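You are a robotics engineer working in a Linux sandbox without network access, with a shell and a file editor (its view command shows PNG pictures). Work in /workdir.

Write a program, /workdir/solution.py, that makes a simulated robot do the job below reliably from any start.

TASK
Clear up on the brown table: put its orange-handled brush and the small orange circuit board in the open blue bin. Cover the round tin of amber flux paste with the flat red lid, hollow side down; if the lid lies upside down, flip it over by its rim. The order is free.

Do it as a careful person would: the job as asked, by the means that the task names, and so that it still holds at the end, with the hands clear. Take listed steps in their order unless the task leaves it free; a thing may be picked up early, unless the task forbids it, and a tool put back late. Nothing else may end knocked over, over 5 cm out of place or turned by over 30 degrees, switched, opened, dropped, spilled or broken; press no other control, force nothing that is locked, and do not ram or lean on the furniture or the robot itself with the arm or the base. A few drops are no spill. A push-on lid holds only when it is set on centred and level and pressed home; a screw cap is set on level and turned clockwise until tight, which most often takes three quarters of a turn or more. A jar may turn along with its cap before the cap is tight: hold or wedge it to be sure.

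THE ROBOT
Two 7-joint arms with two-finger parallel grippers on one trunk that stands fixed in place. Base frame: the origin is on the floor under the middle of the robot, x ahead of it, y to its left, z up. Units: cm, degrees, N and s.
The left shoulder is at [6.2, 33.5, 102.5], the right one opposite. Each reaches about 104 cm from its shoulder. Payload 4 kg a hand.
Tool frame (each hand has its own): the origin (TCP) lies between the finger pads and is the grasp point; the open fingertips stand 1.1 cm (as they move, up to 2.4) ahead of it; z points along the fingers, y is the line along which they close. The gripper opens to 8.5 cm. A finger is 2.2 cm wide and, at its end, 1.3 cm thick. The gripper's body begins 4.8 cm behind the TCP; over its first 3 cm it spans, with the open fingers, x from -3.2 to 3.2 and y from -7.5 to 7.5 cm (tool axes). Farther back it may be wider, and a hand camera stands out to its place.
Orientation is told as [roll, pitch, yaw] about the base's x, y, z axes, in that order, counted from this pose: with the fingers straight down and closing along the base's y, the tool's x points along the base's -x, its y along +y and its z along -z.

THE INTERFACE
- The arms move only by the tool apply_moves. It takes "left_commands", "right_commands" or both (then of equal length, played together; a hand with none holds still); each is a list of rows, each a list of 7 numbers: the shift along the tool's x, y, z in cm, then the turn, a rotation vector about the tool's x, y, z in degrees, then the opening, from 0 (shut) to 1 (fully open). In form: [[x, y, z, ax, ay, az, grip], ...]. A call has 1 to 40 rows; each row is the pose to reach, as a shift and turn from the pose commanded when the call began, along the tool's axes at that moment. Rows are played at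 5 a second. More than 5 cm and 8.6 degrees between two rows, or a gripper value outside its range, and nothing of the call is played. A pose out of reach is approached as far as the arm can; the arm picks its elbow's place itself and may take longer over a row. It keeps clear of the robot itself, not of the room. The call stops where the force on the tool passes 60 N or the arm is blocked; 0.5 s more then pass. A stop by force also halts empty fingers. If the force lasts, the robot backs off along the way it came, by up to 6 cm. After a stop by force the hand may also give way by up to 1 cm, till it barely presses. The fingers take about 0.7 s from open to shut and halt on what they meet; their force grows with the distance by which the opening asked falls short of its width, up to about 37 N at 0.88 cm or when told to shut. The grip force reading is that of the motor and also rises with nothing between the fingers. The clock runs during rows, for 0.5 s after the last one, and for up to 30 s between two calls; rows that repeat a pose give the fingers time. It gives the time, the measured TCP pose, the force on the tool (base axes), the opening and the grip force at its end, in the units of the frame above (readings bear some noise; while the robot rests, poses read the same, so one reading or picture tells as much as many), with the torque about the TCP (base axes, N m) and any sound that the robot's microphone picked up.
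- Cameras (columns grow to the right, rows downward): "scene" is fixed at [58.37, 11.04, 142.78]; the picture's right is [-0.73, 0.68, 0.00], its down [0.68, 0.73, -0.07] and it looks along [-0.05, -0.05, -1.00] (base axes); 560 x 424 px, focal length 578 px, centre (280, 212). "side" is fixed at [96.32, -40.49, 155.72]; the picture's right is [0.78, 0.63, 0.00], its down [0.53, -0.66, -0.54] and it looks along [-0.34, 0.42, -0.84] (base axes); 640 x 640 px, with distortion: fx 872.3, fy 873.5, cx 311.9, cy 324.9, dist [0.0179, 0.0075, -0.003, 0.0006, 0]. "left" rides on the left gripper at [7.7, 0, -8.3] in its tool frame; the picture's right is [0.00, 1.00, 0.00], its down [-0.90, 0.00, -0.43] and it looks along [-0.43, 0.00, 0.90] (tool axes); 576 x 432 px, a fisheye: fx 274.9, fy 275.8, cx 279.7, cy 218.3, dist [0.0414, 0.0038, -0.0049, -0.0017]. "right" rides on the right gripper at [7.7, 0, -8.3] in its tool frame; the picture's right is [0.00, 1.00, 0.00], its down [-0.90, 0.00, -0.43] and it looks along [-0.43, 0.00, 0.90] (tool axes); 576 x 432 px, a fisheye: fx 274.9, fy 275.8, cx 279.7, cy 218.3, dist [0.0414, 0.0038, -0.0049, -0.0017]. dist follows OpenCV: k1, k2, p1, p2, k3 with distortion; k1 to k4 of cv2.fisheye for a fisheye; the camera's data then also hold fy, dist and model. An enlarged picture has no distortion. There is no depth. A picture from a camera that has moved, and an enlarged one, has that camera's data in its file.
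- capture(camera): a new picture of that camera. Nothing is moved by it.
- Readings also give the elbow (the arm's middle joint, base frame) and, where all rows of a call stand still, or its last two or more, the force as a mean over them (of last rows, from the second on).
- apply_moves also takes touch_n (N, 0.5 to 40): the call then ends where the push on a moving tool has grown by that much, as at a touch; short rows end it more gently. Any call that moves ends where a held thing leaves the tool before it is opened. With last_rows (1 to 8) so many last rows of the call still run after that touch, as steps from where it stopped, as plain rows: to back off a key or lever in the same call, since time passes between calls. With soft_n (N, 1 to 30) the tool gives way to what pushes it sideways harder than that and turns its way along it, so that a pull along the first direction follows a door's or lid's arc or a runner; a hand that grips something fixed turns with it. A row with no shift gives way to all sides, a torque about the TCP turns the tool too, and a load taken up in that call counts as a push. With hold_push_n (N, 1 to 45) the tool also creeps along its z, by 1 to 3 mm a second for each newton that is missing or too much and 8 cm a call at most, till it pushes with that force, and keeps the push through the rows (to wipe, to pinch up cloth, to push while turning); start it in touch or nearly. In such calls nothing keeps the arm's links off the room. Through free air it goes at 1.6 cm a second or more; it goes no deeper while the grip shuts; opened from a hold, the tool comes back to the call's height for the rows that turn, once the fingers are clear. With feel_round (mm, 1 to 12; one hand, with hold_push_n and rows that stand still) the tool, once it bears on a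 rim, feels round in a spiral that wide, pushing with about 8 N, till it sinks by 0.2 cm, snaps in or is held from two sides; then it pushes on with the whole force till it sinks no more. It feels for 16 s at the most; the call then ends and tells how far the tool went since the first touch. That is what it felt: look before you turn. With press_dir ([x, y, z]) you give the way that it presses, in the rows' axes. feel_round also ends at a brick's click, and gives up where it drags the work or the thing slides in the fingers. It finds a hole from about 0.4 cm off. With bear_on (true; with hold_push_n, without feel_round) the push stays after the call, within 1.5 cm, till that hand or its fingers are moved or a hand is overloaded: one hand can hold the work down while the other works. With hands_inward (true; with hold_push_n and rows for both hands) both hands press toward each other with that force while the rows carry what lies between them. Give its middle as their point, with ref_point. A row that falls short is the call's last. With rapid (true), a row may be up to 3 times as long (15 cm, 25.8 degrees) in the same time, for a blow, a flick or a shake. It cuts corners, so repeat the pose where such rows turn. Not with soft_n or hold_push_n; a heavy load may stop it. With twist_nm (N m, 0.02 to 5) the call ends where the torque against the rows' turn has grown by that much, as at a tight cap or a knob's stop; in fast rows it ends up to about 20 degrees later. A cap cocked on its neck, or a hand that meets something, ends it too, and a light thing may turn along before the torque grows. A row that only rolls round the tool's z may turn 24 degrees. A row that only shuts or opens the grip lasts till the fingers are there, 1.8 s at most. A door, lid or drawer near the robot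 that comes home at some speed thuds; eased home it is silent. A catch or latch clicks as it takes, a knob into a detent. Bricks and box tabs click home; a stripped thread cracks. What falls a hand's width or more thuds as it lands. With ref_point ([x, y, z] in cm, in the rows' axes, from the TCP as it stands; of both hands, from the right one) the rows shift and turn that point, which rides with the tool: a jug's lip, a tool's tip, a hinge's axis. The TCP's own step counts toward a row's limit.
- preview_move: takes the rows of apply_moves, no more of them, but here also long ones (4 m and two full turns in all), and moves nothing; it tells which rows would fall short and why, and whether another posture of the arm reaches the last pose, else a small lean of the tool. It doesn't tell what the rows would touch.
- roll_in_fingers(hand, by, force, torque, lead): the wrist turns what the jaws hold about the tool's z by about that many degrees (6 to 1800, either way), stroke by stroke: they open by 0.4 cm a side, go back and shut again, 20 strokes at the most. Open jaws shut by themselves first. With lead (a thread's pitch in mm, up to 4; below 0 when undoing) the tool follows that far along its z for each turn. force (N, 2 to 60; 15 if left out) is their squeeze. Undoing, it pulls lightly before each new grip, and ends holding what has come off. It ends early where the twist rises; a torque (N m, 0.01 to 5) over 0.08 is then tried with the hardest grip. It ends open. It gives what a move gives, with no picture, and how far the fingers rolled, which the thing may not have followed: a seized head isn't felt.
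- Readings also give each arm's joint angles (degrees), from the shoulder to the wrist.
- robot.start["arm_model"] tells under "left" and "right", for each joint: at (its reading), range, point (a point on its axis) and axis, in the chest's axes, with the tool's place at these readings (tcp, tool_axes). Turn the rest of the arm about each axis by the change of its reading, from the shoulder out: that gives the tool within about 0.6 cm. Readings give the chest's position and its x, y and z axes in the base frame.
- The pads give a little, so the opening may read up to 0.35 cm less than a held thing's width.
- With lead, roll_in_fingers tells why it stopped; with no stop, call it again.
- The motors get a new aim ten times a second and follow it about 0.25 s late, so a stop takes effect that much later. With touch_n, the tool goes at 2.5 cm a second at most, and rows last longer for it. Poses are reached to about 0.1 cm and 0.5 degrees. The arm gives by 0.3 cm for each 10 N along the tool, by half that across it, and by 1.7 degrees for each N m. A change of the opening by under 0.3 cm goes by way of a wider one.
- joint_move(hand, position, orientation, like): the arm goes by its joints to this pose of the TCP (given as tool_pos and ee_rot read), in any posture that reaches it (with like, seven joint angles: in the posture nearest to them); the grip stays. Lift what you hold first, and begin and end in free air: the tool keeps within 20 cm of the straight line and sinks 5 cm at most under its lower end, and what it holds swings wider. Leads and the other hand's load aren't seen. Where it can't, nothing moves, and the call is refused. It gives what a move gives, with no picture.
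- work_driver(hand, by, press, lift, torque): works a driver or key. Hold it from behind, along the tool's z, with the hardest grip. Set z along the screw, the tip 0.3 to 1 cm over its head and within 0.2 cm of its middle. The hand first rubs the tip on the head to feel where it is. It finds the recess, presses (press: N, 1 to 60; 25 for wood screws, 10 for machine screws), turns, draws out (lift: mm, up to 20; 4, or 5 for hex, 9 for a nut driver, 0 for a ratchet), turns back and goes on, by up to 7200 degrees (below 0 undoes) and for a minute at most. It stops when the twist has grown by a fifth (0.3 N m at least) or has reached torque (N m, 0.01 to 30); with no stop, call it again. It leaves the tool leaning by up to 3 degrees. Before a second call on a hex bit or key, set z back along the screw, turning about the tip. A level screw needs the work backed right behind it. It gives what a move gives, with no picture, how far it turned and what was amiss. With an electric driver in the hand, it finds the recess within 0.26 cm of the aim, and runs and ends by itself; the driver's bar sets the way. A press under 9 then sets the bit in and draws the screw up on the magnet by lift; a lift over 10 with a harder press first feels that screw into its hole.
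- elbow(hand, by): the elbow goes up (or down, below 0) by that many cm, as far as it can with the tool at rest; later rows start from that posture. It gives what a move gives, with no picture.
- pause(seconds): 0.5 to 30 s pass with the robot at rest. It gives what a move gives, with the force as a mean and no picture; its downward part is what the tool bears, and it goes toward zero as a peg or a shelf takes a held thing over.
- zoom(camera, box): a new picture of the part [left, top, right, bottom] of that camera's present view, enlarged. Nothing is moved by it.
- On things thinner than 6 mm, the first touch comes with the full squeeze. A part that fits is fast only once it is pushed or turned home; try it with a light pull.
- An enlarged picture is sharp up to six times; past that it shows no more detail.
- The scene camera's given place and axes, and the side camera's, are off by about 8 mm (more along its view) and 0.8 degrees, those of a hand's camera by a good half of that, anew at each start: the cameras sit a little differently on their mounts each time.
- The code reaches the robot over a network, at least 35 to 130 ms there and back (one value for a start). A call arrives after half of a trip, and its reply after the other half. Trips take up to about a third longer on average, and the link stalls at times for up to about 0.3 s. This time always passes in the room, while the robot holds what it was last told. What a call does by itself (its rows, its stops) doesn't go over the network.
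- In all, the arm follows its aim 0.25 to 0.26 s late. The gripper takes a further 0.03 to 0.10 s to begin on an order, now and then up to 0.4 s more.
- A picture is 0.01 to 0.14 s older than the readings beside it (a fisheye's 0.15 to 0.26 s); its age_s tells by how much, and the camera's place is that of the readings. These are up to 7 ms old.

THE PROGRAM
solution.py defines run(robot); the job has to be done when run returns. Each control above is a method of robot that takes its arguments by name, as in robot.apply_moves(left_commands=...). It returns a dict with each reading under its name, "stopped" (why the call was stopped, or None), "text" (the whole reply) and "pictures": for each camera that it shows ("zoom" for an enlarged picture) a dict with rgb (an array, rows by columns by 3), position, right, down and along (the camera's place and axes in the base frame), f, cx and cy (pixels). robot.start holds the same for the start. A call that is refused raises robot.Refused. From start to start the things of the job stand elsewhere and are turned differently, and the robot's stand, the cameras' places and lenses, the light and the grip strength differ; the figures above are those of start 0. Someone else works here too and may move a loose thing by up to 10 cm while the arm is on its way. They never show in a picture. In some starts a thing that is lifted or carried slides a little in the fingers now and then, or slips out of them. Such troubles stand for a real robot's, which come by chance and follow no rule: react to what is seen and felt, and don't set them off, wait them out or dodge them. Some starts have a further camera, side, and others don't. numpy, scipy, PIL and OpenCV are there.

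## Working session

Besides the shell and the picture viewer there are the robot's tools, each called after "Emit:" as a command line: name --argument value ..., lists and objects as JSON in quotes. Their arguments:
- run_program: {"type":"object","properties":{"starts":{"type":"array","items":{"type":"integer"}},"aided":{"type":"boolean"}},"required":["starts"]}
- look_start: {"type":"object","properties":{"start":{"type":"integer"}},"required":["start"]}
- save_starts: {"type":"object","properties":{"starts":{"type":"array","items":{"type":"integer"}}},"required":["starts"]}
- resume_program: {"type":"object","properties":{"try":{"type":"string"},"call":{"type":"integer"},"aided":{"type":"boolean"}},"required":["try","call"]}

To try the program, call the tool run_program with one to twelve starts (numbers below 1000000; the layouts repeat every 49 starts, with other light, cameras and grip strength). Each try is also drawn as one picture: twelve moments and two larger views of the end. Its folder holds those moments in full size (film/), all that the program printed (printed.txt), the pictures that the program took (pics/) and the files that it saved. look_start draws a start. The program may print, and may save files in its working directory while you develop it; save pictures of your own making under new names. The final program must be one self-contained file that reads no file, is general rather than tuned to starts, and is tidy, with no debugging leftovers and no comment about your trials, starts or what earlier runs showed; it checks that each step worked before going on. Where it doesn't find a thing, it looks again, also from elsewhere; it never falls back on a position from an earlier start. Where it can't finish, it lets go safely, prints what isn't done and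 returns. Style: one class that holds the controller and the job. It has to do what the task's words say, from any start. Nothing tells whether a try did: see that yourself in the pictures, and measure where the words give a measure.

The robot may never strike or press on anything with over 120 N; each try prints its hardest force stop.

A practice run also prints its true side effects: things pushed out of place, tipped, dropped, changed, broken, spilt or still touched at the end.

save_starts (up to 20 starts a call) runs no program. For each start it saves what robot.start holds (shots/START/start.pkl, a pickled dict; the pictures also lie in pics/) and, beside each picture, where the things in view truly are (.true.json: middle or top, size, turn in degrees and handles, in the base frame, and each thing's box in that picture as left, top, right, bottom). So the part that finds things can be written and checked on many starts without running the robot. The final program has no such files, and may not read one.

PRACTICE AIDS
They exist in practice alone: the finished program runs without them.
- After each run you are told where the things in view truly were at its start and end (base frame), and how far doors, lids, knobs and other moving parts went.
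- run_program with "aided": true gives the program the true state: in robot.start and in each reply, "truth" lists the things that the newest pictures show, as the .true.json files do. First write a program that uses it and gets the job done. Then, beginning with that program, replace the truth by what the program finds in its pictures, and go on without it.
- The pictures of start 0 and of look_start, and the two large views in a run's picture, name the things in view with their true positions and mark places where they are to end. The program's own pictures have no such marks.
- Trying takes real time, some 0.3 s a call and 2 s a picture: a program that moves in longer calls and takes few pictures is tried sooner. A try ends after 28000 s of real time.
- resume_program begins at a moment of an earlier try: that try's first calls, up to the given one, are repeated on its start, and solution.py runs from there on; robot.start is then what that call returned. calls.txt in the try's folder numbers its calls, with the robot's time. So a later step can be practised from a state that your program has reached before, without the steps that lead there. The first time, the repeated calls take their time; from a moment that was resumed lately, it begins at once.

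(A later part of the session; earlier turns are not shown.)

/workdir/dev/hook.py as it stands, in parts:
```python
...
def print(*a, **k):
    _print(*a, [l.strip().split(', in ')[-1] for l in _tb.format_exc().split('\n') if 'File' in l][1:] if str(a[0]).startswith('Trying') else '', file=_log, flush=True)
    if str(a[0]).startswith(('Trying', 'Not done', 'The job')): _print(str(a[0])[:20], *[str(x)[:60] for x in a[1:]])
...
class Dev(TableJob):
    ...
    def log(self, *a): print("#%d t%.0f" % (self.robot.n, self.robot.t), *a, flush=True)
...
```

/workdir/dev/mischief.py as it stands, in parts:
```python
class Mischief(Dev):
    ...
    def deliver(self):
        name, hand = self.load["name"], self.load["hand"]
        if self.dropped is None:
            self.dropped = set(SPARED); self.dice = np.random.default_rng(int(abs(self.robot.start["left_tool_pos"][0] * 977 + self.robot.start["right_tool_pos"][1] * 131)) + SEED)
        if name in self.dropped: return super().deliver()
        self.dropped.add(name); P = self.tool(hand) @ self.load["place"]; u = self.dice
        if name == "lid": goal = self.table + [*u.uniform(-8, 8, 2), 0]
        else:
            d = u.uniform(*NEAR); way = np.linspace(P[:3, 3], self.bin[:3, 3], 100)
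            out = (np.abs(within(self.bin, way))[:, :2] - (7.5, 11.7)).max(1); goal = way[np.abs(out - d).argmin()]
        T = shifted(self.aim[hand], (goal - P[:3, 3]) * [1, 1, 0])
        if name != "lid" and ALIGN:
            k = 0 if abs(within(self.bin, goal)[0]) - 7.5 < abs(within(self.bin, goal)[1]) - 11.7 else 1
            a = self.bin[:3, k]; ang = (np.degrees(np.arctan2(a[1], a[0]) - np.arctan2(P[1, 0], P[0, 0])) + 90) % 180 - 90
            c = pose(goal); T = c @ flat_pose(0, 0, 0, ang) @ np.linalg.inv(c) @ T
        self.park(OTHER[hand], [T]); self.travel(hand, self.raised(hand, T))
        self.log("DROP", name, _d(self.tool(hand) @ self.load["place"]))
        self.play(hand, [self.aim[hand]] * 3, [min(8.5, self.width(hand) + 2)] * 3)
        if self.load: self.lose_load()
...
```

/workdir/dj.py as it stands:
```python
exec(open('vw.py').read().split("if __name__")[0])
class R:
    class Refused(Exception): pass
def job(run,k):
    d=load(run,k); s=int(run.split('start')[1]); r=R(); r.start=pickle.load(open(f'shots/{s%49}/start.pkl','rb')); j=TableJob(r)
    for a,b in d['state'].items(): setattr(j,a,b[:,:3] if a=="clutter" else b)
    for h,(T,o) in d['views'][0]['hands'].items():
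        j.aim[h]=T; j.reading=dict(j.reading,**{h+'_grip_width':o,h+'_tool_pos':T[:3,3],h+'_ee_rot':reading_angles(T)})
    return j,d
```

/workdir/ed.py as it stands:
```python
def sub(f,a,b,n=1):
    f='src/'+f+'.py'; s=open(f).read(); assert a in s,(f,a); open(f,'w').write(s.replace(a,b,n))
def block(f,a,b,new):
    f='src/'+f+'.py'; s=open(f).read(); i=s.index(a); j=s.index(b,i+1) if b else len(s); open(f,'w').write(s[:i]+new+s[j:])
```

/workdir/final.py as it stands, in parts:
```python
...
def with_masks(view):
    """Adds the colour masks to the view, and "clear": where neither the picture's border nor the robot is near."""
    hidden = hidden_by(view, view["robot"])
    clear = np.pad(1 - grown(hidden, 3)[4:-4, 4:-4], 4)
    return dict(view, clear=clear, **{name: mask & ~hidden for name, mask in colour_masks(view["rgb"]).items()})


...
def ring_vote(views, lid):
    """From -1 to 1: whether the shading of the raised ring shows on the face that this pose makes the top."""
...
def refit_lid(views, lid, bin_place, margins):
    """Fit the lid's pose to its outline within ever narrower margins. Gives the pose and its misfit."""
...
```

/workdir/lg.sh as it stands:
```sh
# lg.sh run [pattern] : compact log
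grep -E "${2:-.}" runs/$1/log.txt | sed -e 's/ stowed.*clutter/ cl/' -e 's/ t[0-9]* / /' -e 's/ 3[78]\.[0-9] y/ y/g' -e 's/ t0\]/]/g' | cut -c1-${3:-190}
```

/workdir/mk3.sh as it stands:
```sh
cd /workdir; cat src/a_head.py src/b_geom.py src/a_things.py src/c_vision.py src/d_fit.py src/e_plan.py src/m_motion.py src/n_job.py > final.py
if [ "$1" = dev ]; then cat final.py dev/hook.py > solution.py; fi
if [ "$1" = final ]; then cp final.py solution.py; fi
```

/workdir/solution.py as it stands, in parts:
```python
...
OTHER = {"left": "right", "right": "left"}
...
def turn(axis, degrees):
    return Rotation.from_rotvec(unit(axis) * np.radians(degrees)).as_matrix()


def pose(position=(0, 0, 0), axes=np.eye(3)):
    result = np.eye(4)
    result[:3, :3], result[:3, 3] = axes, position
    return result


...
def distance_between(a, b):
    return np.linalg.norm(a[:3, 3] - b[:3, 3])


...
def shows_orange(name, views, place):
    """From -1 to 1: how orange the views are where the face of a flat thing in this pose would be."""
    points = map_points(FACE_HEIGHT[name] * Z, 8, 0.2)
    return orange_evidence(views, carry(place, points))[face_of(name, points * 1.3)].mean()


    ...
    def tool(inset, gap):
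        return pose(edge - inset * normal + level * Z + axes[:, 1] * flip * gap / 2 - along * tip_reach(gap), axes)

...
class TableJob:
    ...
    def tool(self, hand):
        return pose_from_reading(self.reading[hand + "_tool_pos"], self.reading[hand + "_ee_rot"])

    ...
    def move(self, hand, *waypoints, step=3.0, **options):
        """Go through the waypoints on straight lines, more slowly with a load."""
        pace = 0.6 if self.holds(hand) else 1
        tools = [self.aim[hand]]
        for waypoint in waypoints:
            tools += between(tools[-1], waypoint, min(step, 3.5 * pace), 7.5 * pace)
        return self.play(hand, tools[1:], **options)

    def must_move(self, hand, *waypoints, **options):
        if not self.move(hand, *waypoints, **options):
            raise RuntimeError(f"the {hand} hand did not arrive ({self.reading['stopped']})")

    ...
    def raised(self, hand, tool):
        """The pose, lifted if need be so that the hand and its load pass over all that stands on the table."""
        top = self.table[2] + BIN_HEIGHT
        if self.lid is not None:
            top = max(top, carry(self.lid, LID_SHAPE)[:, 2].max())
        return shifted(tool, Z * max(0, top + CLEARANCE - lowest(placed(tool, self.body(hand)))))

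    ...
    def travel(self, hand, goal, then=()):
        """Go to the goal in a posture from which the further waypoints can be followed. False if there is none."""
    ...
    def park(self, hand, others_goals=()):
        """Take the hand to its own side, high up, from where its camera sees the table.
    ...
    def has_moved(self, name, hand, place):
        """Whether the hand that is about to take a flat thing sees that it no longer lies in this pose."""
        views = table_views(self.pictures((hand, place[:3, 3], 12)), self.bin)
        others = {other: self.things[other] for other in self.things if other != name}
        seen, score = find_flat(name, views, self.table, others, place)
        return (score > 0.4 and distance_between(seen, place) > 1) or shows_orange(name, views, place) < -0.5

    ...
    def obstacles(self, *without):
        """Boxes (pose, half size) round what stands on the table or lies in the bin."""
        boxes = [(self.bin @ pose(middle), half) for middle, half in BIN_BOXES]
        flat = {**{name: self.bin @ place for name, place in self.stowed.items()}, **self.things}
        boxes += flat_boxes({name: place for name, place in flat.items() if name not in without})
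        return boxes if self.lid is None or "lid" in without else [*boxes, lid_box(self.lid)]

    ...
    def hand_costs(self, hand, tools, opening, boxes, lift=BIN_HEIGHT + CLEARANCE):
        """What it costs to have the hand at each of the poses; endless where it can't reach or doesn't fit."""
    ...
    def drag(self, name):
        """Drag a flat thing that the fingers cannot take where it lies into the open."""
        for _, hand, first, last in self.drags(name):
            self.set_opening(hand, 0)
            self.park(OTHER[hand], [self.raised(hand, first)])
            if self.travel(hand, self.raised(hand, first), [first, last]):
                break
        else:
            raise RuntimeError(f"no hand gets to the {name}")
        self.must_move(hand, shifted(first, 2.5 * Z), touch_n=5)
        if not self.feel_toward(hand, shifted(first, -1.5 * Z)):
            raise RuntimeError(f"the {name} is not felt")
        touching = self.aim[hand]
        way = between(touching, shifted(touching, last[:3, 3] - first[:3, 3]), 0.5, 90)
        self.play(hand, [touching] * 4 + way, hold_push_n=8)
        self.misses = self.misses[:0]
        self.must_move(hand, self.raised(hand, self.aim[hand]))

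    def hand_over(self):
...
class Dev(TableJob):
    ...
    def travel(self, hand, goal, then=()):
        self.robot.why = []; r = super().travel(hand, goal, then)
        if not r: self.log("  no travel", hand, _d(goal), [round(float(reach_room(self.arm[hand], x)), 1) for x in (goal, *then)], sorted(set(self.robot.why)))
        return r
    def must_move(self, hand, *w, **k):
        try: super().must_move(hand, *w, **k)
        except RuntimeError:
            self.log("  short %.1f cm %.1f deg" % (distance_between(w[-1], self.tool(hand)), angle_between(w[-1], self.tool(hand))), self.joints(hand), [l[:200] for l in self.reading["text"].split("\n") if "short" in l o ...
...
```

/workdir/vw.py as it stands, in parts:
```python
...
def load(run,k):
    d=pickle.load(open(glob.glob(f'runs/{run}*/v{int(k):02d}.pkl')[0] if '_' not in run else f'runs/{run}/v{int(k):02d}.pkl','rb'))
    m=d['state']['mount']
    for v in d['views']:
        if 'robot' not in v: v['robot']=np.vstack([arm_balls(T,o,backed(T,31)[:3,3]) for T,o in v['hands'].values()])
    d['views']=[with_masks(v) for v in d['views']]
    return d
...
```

Emit:
run_program --starts '[6,13,17,19]' --aided true

```text
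start 6: the program ran to its end; ended at 441 s after 249 calls; force stops 0; side effects: none; picture: runs/029_start6/film.png
truly, at the start (base frame, cm): flat brush middle [49.1, -2.3, 38.5], turned 16.0 degrees; parts bin middle [64.3, 13.7, 44.2], turned 107.0 degrees; audio board middle [55.1, -7.5, 38.7], turned -89.0 degrees; lid middle [59.0, 12.7, 51.8], turned -90.0 degrees; tin of flux paste middle [68.9, -4.9, 38.8], turned -74.0 degrees; piece of sleeving middle [44.7, -10.4, 38.3]; brass lug middle [49.5, -6.2, 38.1], turned -89.0 degrees; screw middle [42.2, -2.4, 38.3], turned -170.0 degrees; fan rotor middle [56.3, -43.0, 39.4], turned to -0.0 degrees (shut 0.0, open 360.0)
truly, at the end (base frame, cm): flat brush middle [65.2, 15.2, 39.7], turned -179.0 degrees; parts bin middle [64.3, 13.7, 44.2], turned 107.0 degrees; audio board middle [64.3, 13.7, 39.1], turned -45.0 degrees; lid middle [69.0, -5.0, 39.8], turned -107.0 degrees; tin of flux paste middle [68.9, -4.9, 38.8], turned -74.0 degrees; piece of sleeving middle [44.7, -10.4, 38.3]; brass lug middle [49.3, -6.2, 38.1], turned -89.0 degrees
truly, parts that move: fan rotor turns from 0 (shut) to 360 (open) degrees: -0 at the start, -0 to -0 on the way, -0 at the end; fan head turns from 0 (shut) to 25 (open) degrees: -0 at the start, -0 to -0 on the way, -0 at the end
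Trying again: the brush has left the fingers
Trying again: the board has left the fingers
Trying again: the board has been moved
The job is done.

start 13: the program ran to its end; ended at 405 s after 221 calls; force stops 0; side effects: none; picture: runs/029_start13/film.png
truly, at the start (base frame, cm): flat brush middle [49.1, -2.3, 38.5], turned 16.0 degrees; parts bin middle [52.0, 17.6, 44.2], turned -104.0 degrees; audio board middle [55.1, -7.5, 38.7], turned -89.0 degrees; lid middle [59.6, 12.2, 51.2], turned -93.0 degrees; tin of flux paste middle [70.0, -5.1, 38.8], turned -126.0 degrees; piece of sleeving middle [44.7, -10.4, 38.3]; brass lug middle [49.5, -6.2, 38.1], turned -89.0 degrees; screw middle [42.2, -2.4, 38.3], turned -170.0 degrees; fan rotor middle [56.3, -43.0, 39.4], turned to -0.0 degrees (shut 0.0, open 360.0)
truly, at the end (base frame, cm): flat brush middle [52.0, 17.7, 39.4], turned -13.0 degrees; parts bin middle [52.0, 17.6, 44.2], turned -104.0 degrees; audio board middle [52.2, 18.3, 39.1], turned -14.0 degrees; lid middle [70.2, -5.2, 39.8], turned -120.0 degrees; tin of flux paste middle [70.0, -5.1, 38.8], turned -126.0 degrees; piece of sleeving middle [44.7, -10.4, 38.3]; brass lug middle [49.2, -6.2, 38.1], turned -89.0 degrees; fan rotor middle [56.3, -43.0, 39.4], turned to -0.0 degrees (shut 0.0, open 360.0); screw middle [42.2, -2.4, 38.3], turned -170.0 degrees
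truly, parts that move: fan rotor turns from 0 (shut) to 360 (open) degrees: -0 at the start, -0 to -0 on the way, -0 at the end; fan head turns from 0 (shut) to 25 (open) degrees: -0 at the start, -0 to -0 on the way, -0 at the end; small pliers handle turns from 0 (shut) to 30 (open) degrees: 0 at the start, 0 to 0 on the way, 0 at the end
Trying again: the brush has left the fingers
Trying again: the board has left the fingers
The job is done.

start 17: the program ran to its end; ended at 388 s after 214 calls; force stops 0; side effects: none; picture: runs/029_start17/film.png
truly, at the start (base frame, cm): flat brush middle [49.1, -2.3, 38.5], turned 16.0 degrees; parts bin middle [65.6, 15.3, 44.2], turned -92.0 degrees; audio board middle [45.6, 12.2, 38.7], turned 67.0 degrees; lid middle [59.4, 13.0, 46.1], turned -92.0 degrees; tin of flux paste middle [71.9, -10.6, 38.8], turned -94.0 degrees; brass lug middle [49.5, -6.2, 38.1], turned -89.0 degrees; piece of sleeving middle [44.7, -10.4, 38.3]; screw middle [42.2, -2.4, 38.3], turned -170.0 degrees
truly, at the end (base frame, cm): flat brush middle [65.4, 16.1, 38.9], turned 14.0 degrees; parts bin middle [65.6, 15.2, 44.2], turned -91.0 degrees; audio board middle [65.6, 14.3, 40.0], turned -1.0 degrees; lid middle [71.6, -10.6, 39.6], turned 149.0 degrees; tin of flux paste middle [71.9, -10.6, 38.8], turned -94.0 degrees; piece of sleeving middle [44.7, -10.4, 38.3]; brass lug middle [49.5, -6.2, 38.1], turned -89.0 degrees; fan rotor middle [56.3, -43.0, 39.4], turned to -0.0 degrees (shut 0.0, open 360.0); screw middle [42.2, -2.4, 38.3], turned -170.0 degrees
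truly, parts that move: fan rotor turns from 0 (shut) to 360 (open) degrees: -0 at the start, -0 to -0 on the way, -0 at the end; fan head turns from 0 (shut) to 25 (open) degrees: -0 at the start, -0 to -0 on the way, -0 at the end
Trying again: the brush has left the fingers
Trying again: the board has left the fingers
The job is done.

start 19: the program ran to its end; ended at 395 s after 218 calls; force stops 0; side effects: none; picture: runs/029_start19/film.png
truly, at the start (base frame, cm): flat brush middle [49.1, -2.3, 38.5], turned 16.0 degrees; parts bin middle [64.7, 12.4, 44.2], turned 89.0 degrees; audio board middle [55.1, -7.5, 38.7], turned -89.0 degrees; lid middle [59.3, 12.5, 51.3], turned -90.0 degrees; tin of flux paste middle [72.8, -7.7, 38.8], turned 88.0 degrees; piece of sleeving middle [44.7, -10.4, 38.3]
truly, at the end (base frame, cm): flat brush middle [64.6, 12.5, 38.9], turned -1.0 degrees; parts bin middle [64.7, 12.4, 44.2], turned 89.0 degrees; audio board middle [67.6, 12.4, 40.2], turned -120.0 degrees; lid middle [72.9, -7.5, 39.8], turned -90.0 degrees; tin of flux paste middle [72.8, -7.7, 38.8], turned 88.0 degrees; piece of sleeving middle [44.7, -10.4, 38.3]; brass lug middle [49.2, -6.2, 38.1], turned -89.0 degrees; fan rotor middle [56.3, -43.0, 39.4], turned to -0.0 degrees (shut 0.0, open 360.0)
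truly, parts that move: fan rotor turns from 0 (shut) to 360 (open) degrees: -0 at the start, -0 to -0 on the way, -0 at the end; fan head turns from 0 (shut) to 25 (open) degrees: -0 at the start, -0 to -0 on the way, -0 at the end
Trying again: the brush has left the fingers
Trying again: the board has left the fingers
Trying again: the right hand did not arrive (None)
The job is done.
```

```bash
cd /workdir; for s in 6 13 17 19; do echo == $s; sh lg.sh 029_start$s 'DROP|drag|close|survey.*(board|brush)\[|snd|no travel|short [0-9]|Trying again: the (right|left|board has been)' 200 | tail -n +2; done
```

```text
== 6
#75 close v12 brush False score 0.89 d 0.00 orange 0.96 (e0.15,0.15) (e0.15,0.15) 
#83 DROP brush [53.0 2.0 53.1 y106 t1] 
#122 close v19 board False score 0.62 d 0.30 orange 0.51 (e-0.05,0.05) (e-0.35,0.05) 
#130 DROP board [58.5 0.0 52.8 y17] 
#150 survey v23 bi li board[56.5 -0.5 y21](e0.15,0.15) cl 330 
#161 close v25 board True score 0.47 d 5.43 orange 0.00 (e1.05,5.25) (e-0.15,-0.05) 
Trying again: the board has been moved ['begin_next', 'fetch', 'fetch']
#171 survey v27 bi li board[55.6 -5.6 y19](e0.15,0.25) brush[54.8 2.2 y140](e-0.05,0.05) cl 128 
#182 close v29 board False score 0.68 d 0.14 orange 0.57 (e0.15,0.25) (e0.05,0.15) 
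#220 close v34 brush False score 0.86 d 0.00 orange 0.99 (e0.05,0.05) (e0.05,0.05) 
== 13
#78 close v12 brush False score 0.87 d 0.00 orange 0.97 (e0.10,0.05) (e0.10,0.05) 
#86 DROP brush [50.6 7.5 53.0 y-14] 
#97 survey v14 bi li bo brush[49.0 7.9 y-17](e0.20,0.15) cl 88 
#109 close v16 board False score 0.84 d 0.10 orange 0.51 (e0.10,0.05) (e0.10,-0.05) 
#119 DROP board [53.3 6.9 53.0 y-14] 
#130 survey v18 bi li board[51.3 -0.8 y158](e0.10,0.25) br cl 104 
#139 close v20 board False score 0.87 d 0.14 orange 0.54 (e0.10,0.05) (e0.20,-0.05) 
#167 drag brush ['4.8 l [49.0 7.4 41.9 y-90 t162] to [-1.5 -4.5]', '4.9 r [49.0 7.4 41.9 y-136 t162] to [-1.5 -4.5]'] 
#173   dragged True [ 0.35  0.25 -0.02] [0.6, 2.8, 12.7] 
#183 survey v25 bi li brush[47.6 3.6 y-15](e0.20,0.15) cl 105 
#193 close v27 brush False score 0.91 d 0.22 orange 1.00 (e0.20,0.05) (e0.00,0.15) 
== 17
#79 close v12 brush False score 0.95 d 0.10 orange 0.99 (e0.05,0.00) (e0.15,0.00) 
#87 DROP brush [55.7 4.8 53.0 y-1] 
#97 survey v14 bi li bo brush[55.6 4.8 y0](e0.05,0.10) cl 119 
#106 close v16 board False score 0.92 d 0.14 orange 0.55 (e0.05,0.10) (e0.15,0.00) 
#114 DROP board [51.1 13.1 53.0 y89] 
#124 survey v18 bi li board[49.9 10.8 y94](e-0.25,0.20) brush[55.6 4.1 y9](e0.05,0.00) cl 126 
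#124 drag board ['4.7 r [49.6 12.7 41.5 y-150 t175] to [-6.  3.]', '5.0 l [49.9 13.0 41.5 y-165 t175] to [-6.  3.]'] 
#132   dragged True [ 0.36  0.17 -0.13] [1.6, 0.2, 8.3] 
#142 survey v20 bi li board[44.6 13.4 y92](e-0.15,0.10) br cl 119 
#151 close v22 brush False score 0.90 d 0.10 orange 0.99 (e0.15,0.10) (e0.15,0.00) 
#186 close v27 board False score 0.90 d 0.14 orange 0.53 (e-0.05,-0.00) (e0.05,-0.10) 
== 19
#75 close v12 brush False score 0.86 d 0.14 orange 0.95 (e0.05,0.05) (e0.15,0.15) 
#83 DROP brush [54.4 2.8 53.1 y-1] 
#94 survey v14 bi li bo brush[52.1 3.1 y0](e0.05,0.05) cl 94 
#103 close v16 brush False score 0.89 d 0.22 orange 1.00 (e0.05,0.05) (e-0.15,-0.05) 
#140 close v21 board False score 0.82 d 0.10 orange 0.54 (e0.05,0.05) (e0.15,0.05) 
#148 DROP board [59.3 1.5 53.0 y179] 
#159 survey v23 bi li board[60.1 1.1 y177](e-0.05,-0.45) cl 118 
#159 drag board ['4.7 r [59.8 0.4 41.8 y-166 t162] to [-3. -6.]', '5.0 l [59.5 0.7 41.8 y-150 t162] to [-3. -6.]'] 
#167   dragged False [ 0.86  0.82 -0.14] [2.0, 4.0, 12.7] 
#168   short 1.2 cm 0.9 deg [ 10.6  76.9 -19.9  87.   58.9   7.7 123.8] [] 
Trying again: the right hand did not arrive (None) ['begin_next', 'drag', 'must_move', 'must_move']
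#178 survey v25 bi li board[57.4 -4.2 y173](e-0.05,0.25) cl 117 
#189 close v27 board False score 0.85 d 0.22 orange 0.54 (e-0.05,0.15) (e0.15,0.05) 
```

```bash
cd /workdir && python3 - <<'EOF'
from ed import *
sub('n_job','''        self.misses = self.misses[:0]
        self.must_move(hand, self.raised(hand, self.aim[hand]))
''','''        self.move(hand, self.raised(hand, self.aim[hand]))
        self.aim[hand], self.misses = self.tool(hand), self.misses[:0]
''')
sub('m_motion','(score > 0.4 and distance_between(seen, place) > 1) or shows_orange(name, views, place) < -0.5','(score > 0.3 and distance_between(seen, place) > 1) or shows_orange(name, views, place) < -0.3')
s=open('dev/mischief.py').read()
s=s.replace('''        self.park(OTHER[hand], [T]); self.travel(hand, self.raised(hand, T))
''','''        if name == "board" and FLIP:
            opts = [pose(self.table + [-4, -10, 14], turn(Z, y) @ turn(Y, a)) @ np.linalg.inv(self.load["place"]) for y in range(0, 360, 15) for a in (-115, 115)]
            c = self.hand_costs(hand, np.array(opts), 6.3, self.obstacles(), lift=0)
            for i in np.argsort(c)[:6]:
                self.park(OTHER[hand], [opts[i]])
                if self.travel(hand, opts[i]): break
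        else:
            self.park(OTHER[hand], [T]); self.travel(hand, self.raised(hand, T))
''')
open('dev/mischief.py','w').write(s)
EOF
sh mk3.sh dev; (cat dev/mischief.py; echo 'SPARED, SEED, NEAR, ALIGN, FLIP = ["brush"], 2, (2.0, 4.0), False, True') >> solution.py
```

```text
(no output)
```

Emit:
run_program --starts '[26,20,22,29]' --aided true

```text
start 26: the program ran to its end; ended at 412 s after 229 calls; force stops 0; side effects: none; picture: runs/030_start26/film.png
truly, at the start (base frame, cm): flat brush middle [49.1, -2.3, 38.5], turned 16.0 degrees; parts bin middle [66.4, 14.7, 44.2], turned 88.0 degrees; audio board middle [55.1, -7.5, 38.7], turned -89.0 degrees; lid middle [59.3, 12.5, 51.3], turned -90.0 degrees; tin of flux paste middle [69.6, -11.3, 38.8], turned -71.0 degrees; piece of sleeving middle [44.7, -10.4, 38.3]; brass lug middle [49.5, -6.2, 38.1], turned -89.0 degrees; fan rotor middle [56.3, -43.0, 39.4], turned to -0.0 degrees (shut 0.0, open 360.0)
truly, at the end (base frame, cm): flat brush middle [66.6, 15.7, 38.9], turned 15.0 degrees; parts bin middle [66.8, 14.7, 44.2], turned 89.0 degrees; audio board middle [65.5, 14.7, 40.1], turned -60.0 degrees; lid middle [69.7, -11.4, 39.6], turned -90.0 degrees; tin of flux paste middle [69.6, -11.3, 38.8], turned -71.0 degrees; piece of sleeving middle [44.7, -10.4, 38.3]; brass lug middle [49.4, -6.2, 38.1], turned -89.0 degrees; fan rotor middle [56.3, -43.0, 39.4], turned to -0.0 degrees (shut 0.0, open 360.0); screw middle [42.2, -2.4, 38.3], turned -170.0 degrees
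truly, parts that move: fan rotor turns from 0 (shut) to 360 (open) degrees: -0 at the start, -0 to -0 on the way, -0 at the end; fan head turns from 0 (shut) to 25 (open) degrees: -0 at the start, -0 to -0 on the way, -0 at the end
Trying again: the lid has left the fingers
Trying again: the brush has been moved
Trying again: the board has left the fingers
The job is done.

start 20: the program ran to its end; ended at 536 s after 400 calls; force stops 0; side effects: none; picture: runs/030_start20/film.png
truly, at the start (base frame, cm): flat brush middle [54.1, 2.7, 38.5], turned 16.0 degrees; parts bin middle [73.5, 17.5, 44.2], turned 0.0 degrees; audio board middle [58.7, 13.2, 38.7], turned -75.0 degrees; lid middle [53.8, 18.1, 39.4], turned -114.0 degrees; tin of flux paste middle [68.7, -2.0, 38.8], turned 45.0 degrees; piece of sleeving middle [49.7, -5.4, 38.3]; brass lug middle [54.5, -1.2, 38.1], turned -89.0 degrees; fan rotor middle [61.3, -38.0, 39.4], turned to -0.0 degrees (shut 0.0, open 360.0)
truly, at the end (base frame, cm): flat brush middle [73.8, 17.3, 38.9], turned 120.0 degrees; parts bin middle [73.6, 17.5, 44.2], turned 0.0 degrees; audio board middle [73.5, 19.2, 40.2], turned 46.0 degrees; lid middle [68.6, -1.9, 39.8], turned 156.0 degrees; tin of flux paste middle [68.7, -2.0, 38.8], turned 45.0 degrees; piece of sleeving middle [49.7, -5.4, 38.3]; fan rotor middle [61.3, -38.0, 39.4], turned to -0.0 degrees (shut 0.0, open 360.0); brass lug middle [54.5, -1.2, 38.1], turned -89.0 degrees
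truly, parts that move: fan rotor turns from 0 (shut) to 360 (open) degrees: -0 at the start, -0 to -0 on the way, -0 at the end; fan head turns from 0 (shut) to 25 (open) degrees: -0 at the start, -0 to -0 on the way, -0 at the end; small pliers handle turns from 0 (shut) to 30 (open) degrees: 0 at the start, 0 to 0 on the way, 0 at the end
Trying again: the lid has left the fingers
Trying again: the hands find no place to meet
Trying again: the hands find no place to meet
Trying again: the hands find no place to meet
Trying again: the board has been moved
Trying again: the board has left the fingers
The job is done.

start 22: the program ran to its end; ended at 407 s after 240 calls; force stops 0; side effects: none; picture: runs/030_start22/film.png
truly, at the start (base frame, cm): flat brush middle [49.1, 2.7, 38.5], turned 16.0 degrees; parts bin middle [62.3, 20.0, 44.2], turned 69.0 degrees; audio board middle [62.1, -2.2, 38.7], turned -180.0 degrees; lid middle [59.4, 17.8, 46.6], turned -81.0 degrees; tin of flux paste middle [72.9, -6.3, 38.8], turned 102.0 degrees; fan rotor middle [56.3, -38.0, 39.4], turned to -0.0 degrees (shut 0.0, open 360.0); fan head middle [63.5, -40.5, 37.3], turned to -0.0 degrees (shut 0.0, open 25.0); piece of sleeving middle [44.7, -5.4, 38.3]; brass lug middle [49.5, -1.2, 38.1], turned -89.0 degrees
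truly, at the end (base frame, cm): flat brush middle [61.7, 20.2, 38.9], turned -21.0 degrees; parts bin middle [62.2, 19.9, 44.2], turned 69.0 degrees; audio board middle [62.1, 19.0, 40.1], turned 160.0 degrees; lid middle [72.8, -6.4, 39.6], turned -137.0 degrees; tin of flux paste middle [72.9, -6.3, 38.8], turned 102.0 degrees; fan rotor middle [56.3, -38.0, 39.4], turned to -0.0 degrees (shut 0.0, open 360.0); piece of sleeving middle [44.7, -5.4, 38.3]; brass lug middle [49.5, -1.2, 38.1], turned -89.0 degrees
truly, parts that move: fan rotor turns from 0 (shut) to 360 (open) degrees: -0 at the start, -0 to -0 on the way, -0 at the end; fan head turns from 0 (shut) to 25 (open) degrees: -0 at the start, -0 to -0 on the way, -0 at the end
Trying again: the lid has left the fingers
Trying again: the board has left the fingers
Trying again: the board has left the fingers
The job is done.

start 29: the program ran to its end; ended at 393 s after 232 calls; force stops 0; side effects: none; picture: runs/030_start29/film.png
truly, at the start (base frame, cm): flat brush middle [49.1, -2.3, 38.5], turned 16.0 degrees; parts bin middle [68.5, 12.5, 44.2], turned 0.0 degrees; audio board middle [51.0, 9.0, 38.7], turned -85.0 degrees; lid middle [51.6, 12.6, 39.6], turned -90.0 degrees; tin of flux paste middle [65.4, -5.6, 38.8], turned 76.0 degrees
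truly, at the end (base frame, cm): flat brush middle [67.7, 12.5, 38.9], turned 105.0 degrees; parts bin middle [68.5, 12.5, 44.2], turned 0.0 degrees; audio board middle [68.5, 14.0, 40.2], turned -149.0 degrees; lid middle [65.6, -5.6, 39.8], turned 0.0 degrees; tin of flux paste middle [65.4, -5.6, 38.8], turned 76.0 degrees; piece of sleeving middle [44.7, -10.4, 38.3]; brass lug middle [49.5, -6.2, 38.1], turned -89.0 degrees; fan rotor middle [56.3, -43.0, 39.4], turned to -0.0 degrees (shut 0.0, open 360.0); screw middle [42.2, -2.4, 38.3], turned -170.0 degrees
truly, parts that move: fan rotor turns from 0 (shut) to 360 (open) degrees: -0 at the start, -0 to -0 on the way, -0 at the end; fan head turns from 0 (shut) to 25 (open) degrees: -0 at the start, -0 to -0 on the way, -0 at the end
Trying again: the lid has left the fingers
Trying again: the board has left the fingers
The job is done.
```

```bash
cd /workdir && for s in 26 22 29; do echo == $s; sh lg.sh 030_start$s 'DROP|drag|close.*board|survey.*(board|lid)\[|snd|no travel|short [0-9]|stop|True score' 170 | tail -n +2; done; echo == 20; sh lg.sh 030_start20 . 330 | sed -n '/DROP lid/,/lower lid/p' | grep -v "no travel" | head -30;  sh lg.sh 030_start20 'no travel' 400 | head -5
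```

```text
== 26
   #38 stop: stopped in row 9 (left hand): the held thing left the tool; the commanded pose is now the  
#49 survey v6 bi lid[61.1 1.4 45.3 y91 t47](e0.15,-0.04,-0.17 t47) ti bo br cl 93 
#93 survey v13 bi lid[69.8 -11.1 39.1 y90 t176](e0.13,0.25,-0.52 t2) bo br cl 85 
#103 close v15 brush True score 0.84 d 6.46 orange -0.17 (e-6.45,-1.75) (e-0.25,0.05) 
#116 survey v17 bi lid[69.7 -11.2 39.7 y90 t4](e0.05,0.20,0.08 t2) bo brush[55.6 -0.3 y15](e0.05,0.05) cl 88 
#164 close v24 board False score 0.84 d 0.14 orange 0.54 (e-0.05,0.15) (e-0.15,0.05) 
   #167 stop: stopped in row 5 (left hand): the held thing left the tool; the commanded pose is now the  
#171   no travel left [49.2 -5.9 51.9 y-180 t46] [-14.3] ["left hand would fall short: row 3, 4 (row 3: the arm would meet the robot's body; short by 11.8 cm and 49.0 deg
#172   no travel left [53.4 -5.9 50.1 y-178 t84] [-30.9] ['left hand would fall short: row 2, 3, 4 (row 2: joint 4 at its end (1 is at the shoulder); short by 1.4 cm and 
#173   no travel left [49.4 -6.5 51.9 y-165 t46] [-15.3] ["left hand would fall short: row 4 (row 4: the arm would meet the robot's body; short by 28.4 cm and 0.0 degrees
#174   no travel left [53.4 -5.4 50.1 y-163 t84] [-27.2] ['left hand would fall short: row 2, 3, 4 (row 2: joint 4 at its end (1 is at the shoulder); short by 1.0 cm and 
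#175   no travel left [49.6 -7.1 51.9 y-150 t46] [-19.1] ["left hand would fall short: row 3, 4 (row 3: the arm would meet the robot's body; short by 9.7 cm and 42.0 degr
#176   no travel left [53.2 -5.0 50.1 y-148 t84] [-22.6] ['left hand would fall short: row 2, 3, 4 (row 2: joint 4 at its end (1 is at the shoulder); short by 0.4 cm and 
#176 DROP board [55.2 -7.3 53.1 y1] 
#198 close v28 board False score 0.79 d 0.00 orange 0.51 (e-0.05,0.15) (e-0.05,0.15) 
   #201 stop: stopped in row 5 (left hand): the held thing left the tool; the commanded pose is now the  
== 22
#38 DROP lid [55.7 3.3 61.0 y98 t53] 
#48 survey v6 bi lid[59.4 1.8 39.9 y60](e0.05,0.10,0.04 t1) ti br cl 278 
#92 survey v13 bi lid[72.9 -6.3 39.6 y-137 t3](e0.06,0.07,-0.03 t2) bo br cl 109 
#130 drag board ['3.8 r [61.8 -2.3 41.5 y165 t175] to [-6.  3.]', '4.0 r [61.8 -2.2 41.5 y180 t175] to [-4.5  4.5]'] 
#138   dragged True [ 0.61  0.11 -0.09] [1.1, 0.0, 8.1] 
#148 survey v20 bi li board[56.1 0.9 y91](e0.10,0.10) cl 119 
#157 close v22 board False score 0.85 d 0.10 orange 0.54 (e0.00,0.10) (e0.00,0.00) 
#164   no travel left [51.1 -1.1 48.7 y-1 t77] [-8.0] ["left hand would fall short: row 3, 4, 5 (row 3: the arm would meet the robot's body; short by 1.0 cm and 12.0 degr
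#165   no travel left [55.1 -1.1 53.4 y-0 t53] [-33.1] ['left hand would fall short: row 3, 4, 5 (row 3: joint 4 at its end (1 is at the shoulder); short by 6.8 cm and 40
#166   no travel left [51.1 -1.3 48.7 y14 t77] [-11.7] ["left hand would fall short: row 4, 5 (row 4: the arm would meet the robot's body; short by 3.8 cm and 43.0 degree
#167   no travel left [55.0 -0.3 53.4 y15 t53] [-30.4] ['left hand would fall short: row 3, 4, 5 (row 3: joint 4 at its end (1 is at the shoulder); short by 5.0 cm and 28
#167   no travel left [51.3 -1.5 48.7 y29 t77] [-9.4] [] 
#168   no travel left [54.7 0.5 53.4 y30 t53] [-26.9] ['left hand would fall short: row 3, 4, 5 (row 3: joint 4 at its end (1 is at the shoulder); short by 2.4 cm and 13.
#168 DROP board [55.9 0.8 53.0 y91] 
#178 survey v24 bi li board[56.3 -0.6 y85](e0.10,0.00) cl 117 
#187 close v26 board False score 0.86 d 0.00 orange 0.51 (e-0.00,0.00) (e-0.00,0.00) 
   #193 stop: stopped in row 12 (left hand): the held thing left the tool; the commanded pose is now the 
#193   short 2.5 cm 0.3 deg [ 45.3  83.6  30.2  67.2 113.6 -43.5 -73.2] [] 
#203 survey v28 bi li board[56.0 -1.0 y81](e0.00,-0.00) cl 115 
#212 close v30 board False score 0.81 d 0.10 orange 0.53 (e0.00,-0.00) (e-0.10,-0.00) 
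== 29
#75 DROP lid [49.9 4.2 54.1 y91 t175] 
#87 survey v11 bi lid[49.3 4.3 39.5 y-88 t176](e-0.06,0.05,0.12 t176) ti cl 167 
#163 survey v22 bi lid[65.5 -5.7 40.0 y-180 t1](e-0.05,-0.10,0.24 t0) bo cl 102 
#172 close v24 board False score 0.86 d 0.00 orange 0.47 (e-0.05,0.05) (e-0.05,0.05) 
#179   no travel left [49.8 -5.7 50.7 y-180 t53] [-14.3] ["left hand would fall short: row 3, 4 (row 3: the arm would meet the robot's body; short by 12.8 cm and 53.0 deg
#180   no travel left [53.9 -5.7 51.2 y-180 t77] [-32.2] ['left hand would fall short: row 2, 3, 4 (row 2: joint 7 at its end (1 is at the shoulder); short by 4.0 cm and 
#181   no travel left [49.8 -6.2 50.7 y-165 t53] [-13.7] ["left hand would fall short: row 3, 4 (row 3: the arm would meet the robot's body; short by 12.7 cm and 53.0 deg
#182   no travel left [53.8 -5.1 51.2 y-165 t77] [-28.5] ['left hand would fall short: row 2, 3, 4 (row 2: joint 7 at its end (1 is at the shoulder); short by 3.6 cm and 
#183   no travel left [50.0 -6.7 50.7 y-150 t53] [-17.9] ["left hand would fall short: row 3, 4 (row 3: the arm would meet the robot's body; short by 11.3 cm and 47.0 deg
#184   no travel left [53.6 -4.6 51.2 y-150 t77] [-24.0] ['left hand would fall short: row 2, 3, 4 (row 2: joint 7 at its end (1 is at the shoulder); short by 3.0 cm and 
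#184 DROP board [50.7 9.2 53.0 y5] 
#195 survey v26 bi li board[50.6 9.5 y5](e0.05,0.25) cl 103 
#204 close v28 board False score 0.85 d 0.00 orange 0.47 (e-0.05,0.05) (e-0.05,0.05) 
== 20
#74 DROP lid [66.1 4.5 54.5 y66 t175] 
Trying again: the lid has left the fingers ['deliver', 'lose_load']
#86 survey v11 bi lid[65.3 5.0 46.3 y38 t103](e0.05,-0.05,-0.25 t103) ti bo cl 104 
#86 fetch lid ['4.0 l H', '4.0 l H', '4.3 l H'] 
#92 glance v12 bi li ti bo 
#93 pinch left tool [61.3 7.9 51.4 y-142 t116] in thing [ 4.74 -4.76 -2.39] [-0.22  0.    0.97]  
#95   feel False short [ 0.04 -0.02 -0.01] 
#97   felt [ 0.37  0.3  -0.23] w 0.36 
#102 load v13 True moved 0.53 cm 3.0 deg [65.0 6.5 61.8 y37 t105] (e0.17,0.23,-0.18 t104) w 0.32 
#105 glance v14 bi ti bo 
#105 hand_over 
Trying again: the hands find no place to meet ['deliver', 'deliver', 'hand_over', 'hand_over']
#145 load v15 True moved 0.05 cm 0.9 deg [64.9 6.7 69.1 y39 t104] (e0.10,0.19,-0.15 t104) w 0.32 
#148 glance v16 bi ti bo 
#148 hand_over 
Trying again: the hands find no place to meet ['deliver', 'deliver', 'hand_over', 'hand_over']
#187 load v17 True moved 0.04 cm 0.9 deg [64.9 6.7 69.1 y39 t104] (e0.12,0.21,-0.16 t104) w 0.26 
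#190 glance v18 bi ti bo 
#190 hand_over 
Trying again: the hands find no place to meet ['deliver', 'deliver', 'hand_over', 'hand_over']
#228 lower lid [50.8 23.8 y0 t180] tool [55.1 28.3 42.0 y-180 t168] 
#112   no travel left [51.6 -0.9 64.8 y12 t92] [8.9, 4.4] ['joint_move it found no way there; nothing moved', "left hand would fall short: row 4, 5, 6 (row 4: the arm would meet the robot's body; short by 2.1 cm and 22.0 degrees; another posture of the arm reaches the last pose)"] 
#118   no travel left [51.6 -0.9 64.8 y12 t92] [8.9, 4.4] ['joint_move it found no way there; nothing moved', "left hand would fall short: row 4, 5, 6 (row 4: the arm would meet the robot's body; short by 2.4 cm and 22.0 degrees; another posture of the arm reaches the last pose)"] 
#124   no travel left [51.6 -0.9 64.8 y12 t92] [8.9, 4.4] ['joint_move it found no way there; nothing moved', "left hand would fall short: row 4, 5, 6 (row 4: the arm would meet the robot's body; short by 2.4 cm and 22.0 degrees; another posture of the arm reaches the last pose)"] 
#130   no travel left [53.7 5.8 69.8 y23 t107] [8.6, 3.6] ['joint_move it found no way there; nothing moved', 'left hand would fall short: row 4, 5, 6 (row 4: joint 2, 6 at its end (1 is at the shoulder); short by 1.7 cm and 28.0 degrees; another posture of the arm reaches the last pose)'] 
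#136   no travel left [51.6 -0.9 64.8 y12 t92] [8.9, 4.4] ['joint_move it found no way there; nothing moved', "left hand would fall short: row 4, 5, 6 (row 4: the arm would meet the robot's body; short by 2.4 cm and 22.0 degrees; another posture of the arm reaches the last pose)"] 
```

```bash
cd /workdir && sed -n '1,40p' vw.py | head -30; cat > t18.py <<'EOF'
exec(open('dj.py').read())
import glob,re,sys
out=[]
for run in sorted(sum([glob.glob('runs/%s_start*'%a) for a in sys.argv[1:]],[])):
    run=run[5:]; o=[]
    for l in open(f'runs/{run}/log.txt'):
        m=re.search(r'survey v(\d+)',l)
        if not m: continue
        k=int(m[1]); 
        try: nxt=load(run,k+1)
        except Exception: nxt=load(run,k)
        st=nxt['state']; lid=st['lid']
        if lid is None: continue
        views=[v for i in range(k-(2 if k==3 else 1),k+1) for v in load(run,i)['views']]
        views=[with_masks(dict(v,camera=v['nominal']@st['mount'][v['hand']])) for v in views]
        t=load(run,k)['truth'].get('lid')
        if t is None or np.linalg.norm(lid[:3,3]-t['centre'])>1.5: continue
        if (t['tilt']>90)!=(lid[2,2]<0): lid=lid@pose(-0.5*Z,turn(X,180))
        f=[refit_lid(views,g,st['bin'],(1.2,)) for g in (lid,lid@pose(-0.5*Z,turn(X,180)))]
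        v=[ring_vote(views,x[0]) for x in f]
        margin=(f[1][1]-0.12*v[1])-(f[0][1]-0.12*v[0]); out.append(margin)
        if margin<0.12: o.append('v%d t%.0f mis %.2f/%.2f vote %.2f/%.2f'%(k,t['tilt'],f[0][1],f[1][1],*v))
    if o: print(run,' | '.join(o),flush=True)
print(len(out),np.percentile(out,[0,2,5,10,25,50]))
EOF
sh mk3.sh x; time python3 t18.py 022 025 030
```

```text
import sys,pickle,glob,os,numpy as np
os.system('sh mk3.sh x')
exec(open('final.py').read())
np.set_printoptions(precision=2,suppress=True,linewidth=200)
def load(run,k):
    d=pickle.load(open(glob.glob(f'runs/{run}*/v{int(k):02d}.pkl')[0] if '_' not in run else f'runs/{run}/v{int(k):02d}.pkl','rb'))
    m=d['state']['mount']
    for v in d['views']:
        if 'robot' not in v: v['robot']=np.vstack([arm_balls(T,o,backed(T,31)[:3,3]) for T,o in v['hands'].values()])
    d['views']=[with_masks(v) for v in d['views']]
    return d
def draw(v,st,hands=False,extra=()):
    im=np.ascontiguousarray(v['rgb'][...,::-1]).copy()
    def pts(P,c,r=1):
        for p in project(v,P).clip(-999,9999): cv2.circle(im,(int(round(p[0])),int(round(p[1]))),r,c,-1)
    if st['lid'] is not None: pts(carry(st['lid'],LID_SHAPE),(0,255,0))
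    L=st['load']
    if L:
        P=v['hands'][L['hand']][0]@L['place']
        pts(carry(P,LID_SHAPE if L['name']=='lid' else body_balls(L['name'])[:,:3]),(0,255,255))
    for n,P in st['things'].items():
        g=map_points(np.zeros(3),9,.1); f=face_of(n,g); e=f&~(cv2.erode(f.astype(np.uint8),np.ones((3,3)))>0)
        pts(carry(P,g[e][::5]+FACE_HEIGHT[n]*Z),(255,255,0),0)
    if st['bin'] is not None: pts(carry(st['bin'],np.vstack([BIN_SHAPE,BIN_EDGES])),(255,0,255),2)
    for P in extra: pts(P,(255,255,255))
    cs,_=cv2.findContours(v['clear'],cv2.RETR_LIST,cv2.CHAIN_APPROX_NONE)
    if not hands: cv2.drawContours(im,cs,-1,(200,200,200),1)
    else:
        for T,o in v['hands'].values():
            b=placed(T,hand_balls(o))
022_start31 v3 t180 mis 0.30/0.45 vote -0.11/0.32
022_start5 v16 t2 mis 0.40/0.35 vote 0.17/-0.29 | v20 t2 mis 0.37/0.30 vote 0.44/-0.71
025_start47 v10 t2 mis 0.23/0.31 vote -0.13/0.03 | v14 t2 mis 0.25/0.31 vote -0.12/0.11 | v17 t2 mis 0.23/0.31 vote -0.12/0.15 | v21 t2 mis 0.24/0.30 vote -0.10/-0.09
030_start26 v13 t2 mis 0.26/0.29 vote -0.11/0.16 | v17 t2 mis 0.26/0.32 vote -0.14/0.11 | v22 t2 mis 0.24/0.32 vote -0.14/0.11 | v26 t2 mis 0.24/0.30 vote -0.10/0.12 | v31 t2 mis 0.24/0.31 vote -0.11/0.10
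144 [-0.    0.04  0.05  0.13  0.22  0.3 ]
real	1m32.754s
user	2m12.591s
sys	0m5.197s
```

```bash
cd /workdir && cat > t19.py <<'EOF'
exec(open('dj.py').read())
import glob,re,sys
for run in sorted(sum([glob.glob('runs/%s_start*'%a) for a in sys.argv[1:]],[])):
    run=run[5:]; o=[]; L=open(f'runs/{run}/log.txt').read()
    for m in re.finditer(r'fetch lid \[\'[^\n]*\n(?:[^\n]*no travel[^\n]*\n)*#\d+ t\d+ glance v(\d+)',L):
        d=load(run,int(m[1])); st=d['state']; lid=st['lid']; views=d['views']; t=d['truth']['lid']
        f=[refit_lid(views,g,st['bin'],(1.8,0.7)) for g in (lid,lid@pose(-0.5*Z,turn(X,180)))]
        v=[ring_vote(views[:1],x[0]) for x in f]
        o.append('t%.0f %.2f/%.2f v%.1f/%.1f'%(t['tilt'],f[0][1],f[1][1],*v))
    print(run[3:].replace('_start',''),*o,end=' | ',flush=True)
EOF
time python3 t19.py 022 025 028 029 030
```

```text
1 t0 0.07/0.37 v0.5/-0.5 t175 0.16/0.32 v0.3/-0.2 t5 0.19/0.24 v0.5/-0.5 | 13 t11 0.11/0.33 v0.5/-0.5 | 15 t175 0.22/0.56 v-0.1/0.5 | 24 t136 0.23/0.47 v0.3/-0.2 | 28 t60 0.31/0.52 v0.5/-0.5 | 31 t180 0.48/0.45 v0.4/-0.4 | 37 t55 0.30/0.50 v0.5/-0.5 t47 0.34/0.56 v0.5/-0.5 | 39 t0 0.13/0.40 v0.4/-0.4 t0 0.15/0.34 v0.5/-0.5 t0 0.06/0.23 v0.5/-0.5 | 4 t173 0.17/0.22 v0.5/-0.5 | 5 t173 0.44/0.55 v0.5/-0.5 | 8 t173 0.12/0.28 v0.0/0.1 | 9 t61 0.12/0.34 v0.5/-0.5 t51 0.24/0.43 v0.5/-0.5 | 1 t0 0.14/0.45 v0.1/-0.1 | 11 t60 0.22/0.48 v0.5/-0.5 | 18 t44 0.22/0.52 v0.5/-0.3 | 32 t58 0.23/0.48 v0.0/-0.5 t0 0.15/0.28 v0.5/-0.5 | 34 t11 0.04/0.32 v0.5/-0.5 | 38 t51 0.38/0.58 v0.3/-0.5 | 43 t15 0.15/0.35 v0.3/0.0 | 45 t173 0.22/0.39 v0.1/0.2 t173 0.22/0.44 v0.5/-0.5 | 46 t4 0.09/0.24 v0.5/-0.5 | 47 t10 0.20/0.38 v0.5/-0.5 | 48 t0 0.08/0.36 v0.3/-0.1 | 7 t171 0.24/0.35 v0.5/-0.5 | 13 t11 0.09/0.39 v0.5/-0.5 | 2 t180 0.15/0.33 v0.5/-0.2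 | 6 t4 0.07/0.32 v0.5/-0.5 | 8 t173 0.18/0.48 v0.5/-0.5 | 13 t11 0.12/0.33 v0.5/-0.5 | 17 t50 0.31/0.53 v0.5/-0.5 | 19 t0 0.13/0.35 v0.5/-0.5 | 6 t4 0.07/0.34 v0.5/-0.5 | 20 t175 0.28/0.36 v0.5/-0.5 t103 0.21/0.33 v-0.1/-0.3 t180 0.13/0.37 v0.5/-0.5 | 22 t53 0.16/0.35 v0.5/-0.5 t1 0.12/0.25 v0.5/-0.5 | 26 t0 0.10/0.40 v0.5/-0.5 t47 0.23/0.45 v0.5/-0.4 | 29 t173 0.16/0.38 v0.2/-0.4 t176 0.10/0.27 v0.5/-0.5 | 
real	0m12.377s
user	0m18.748s
sys	0m0.496s
```

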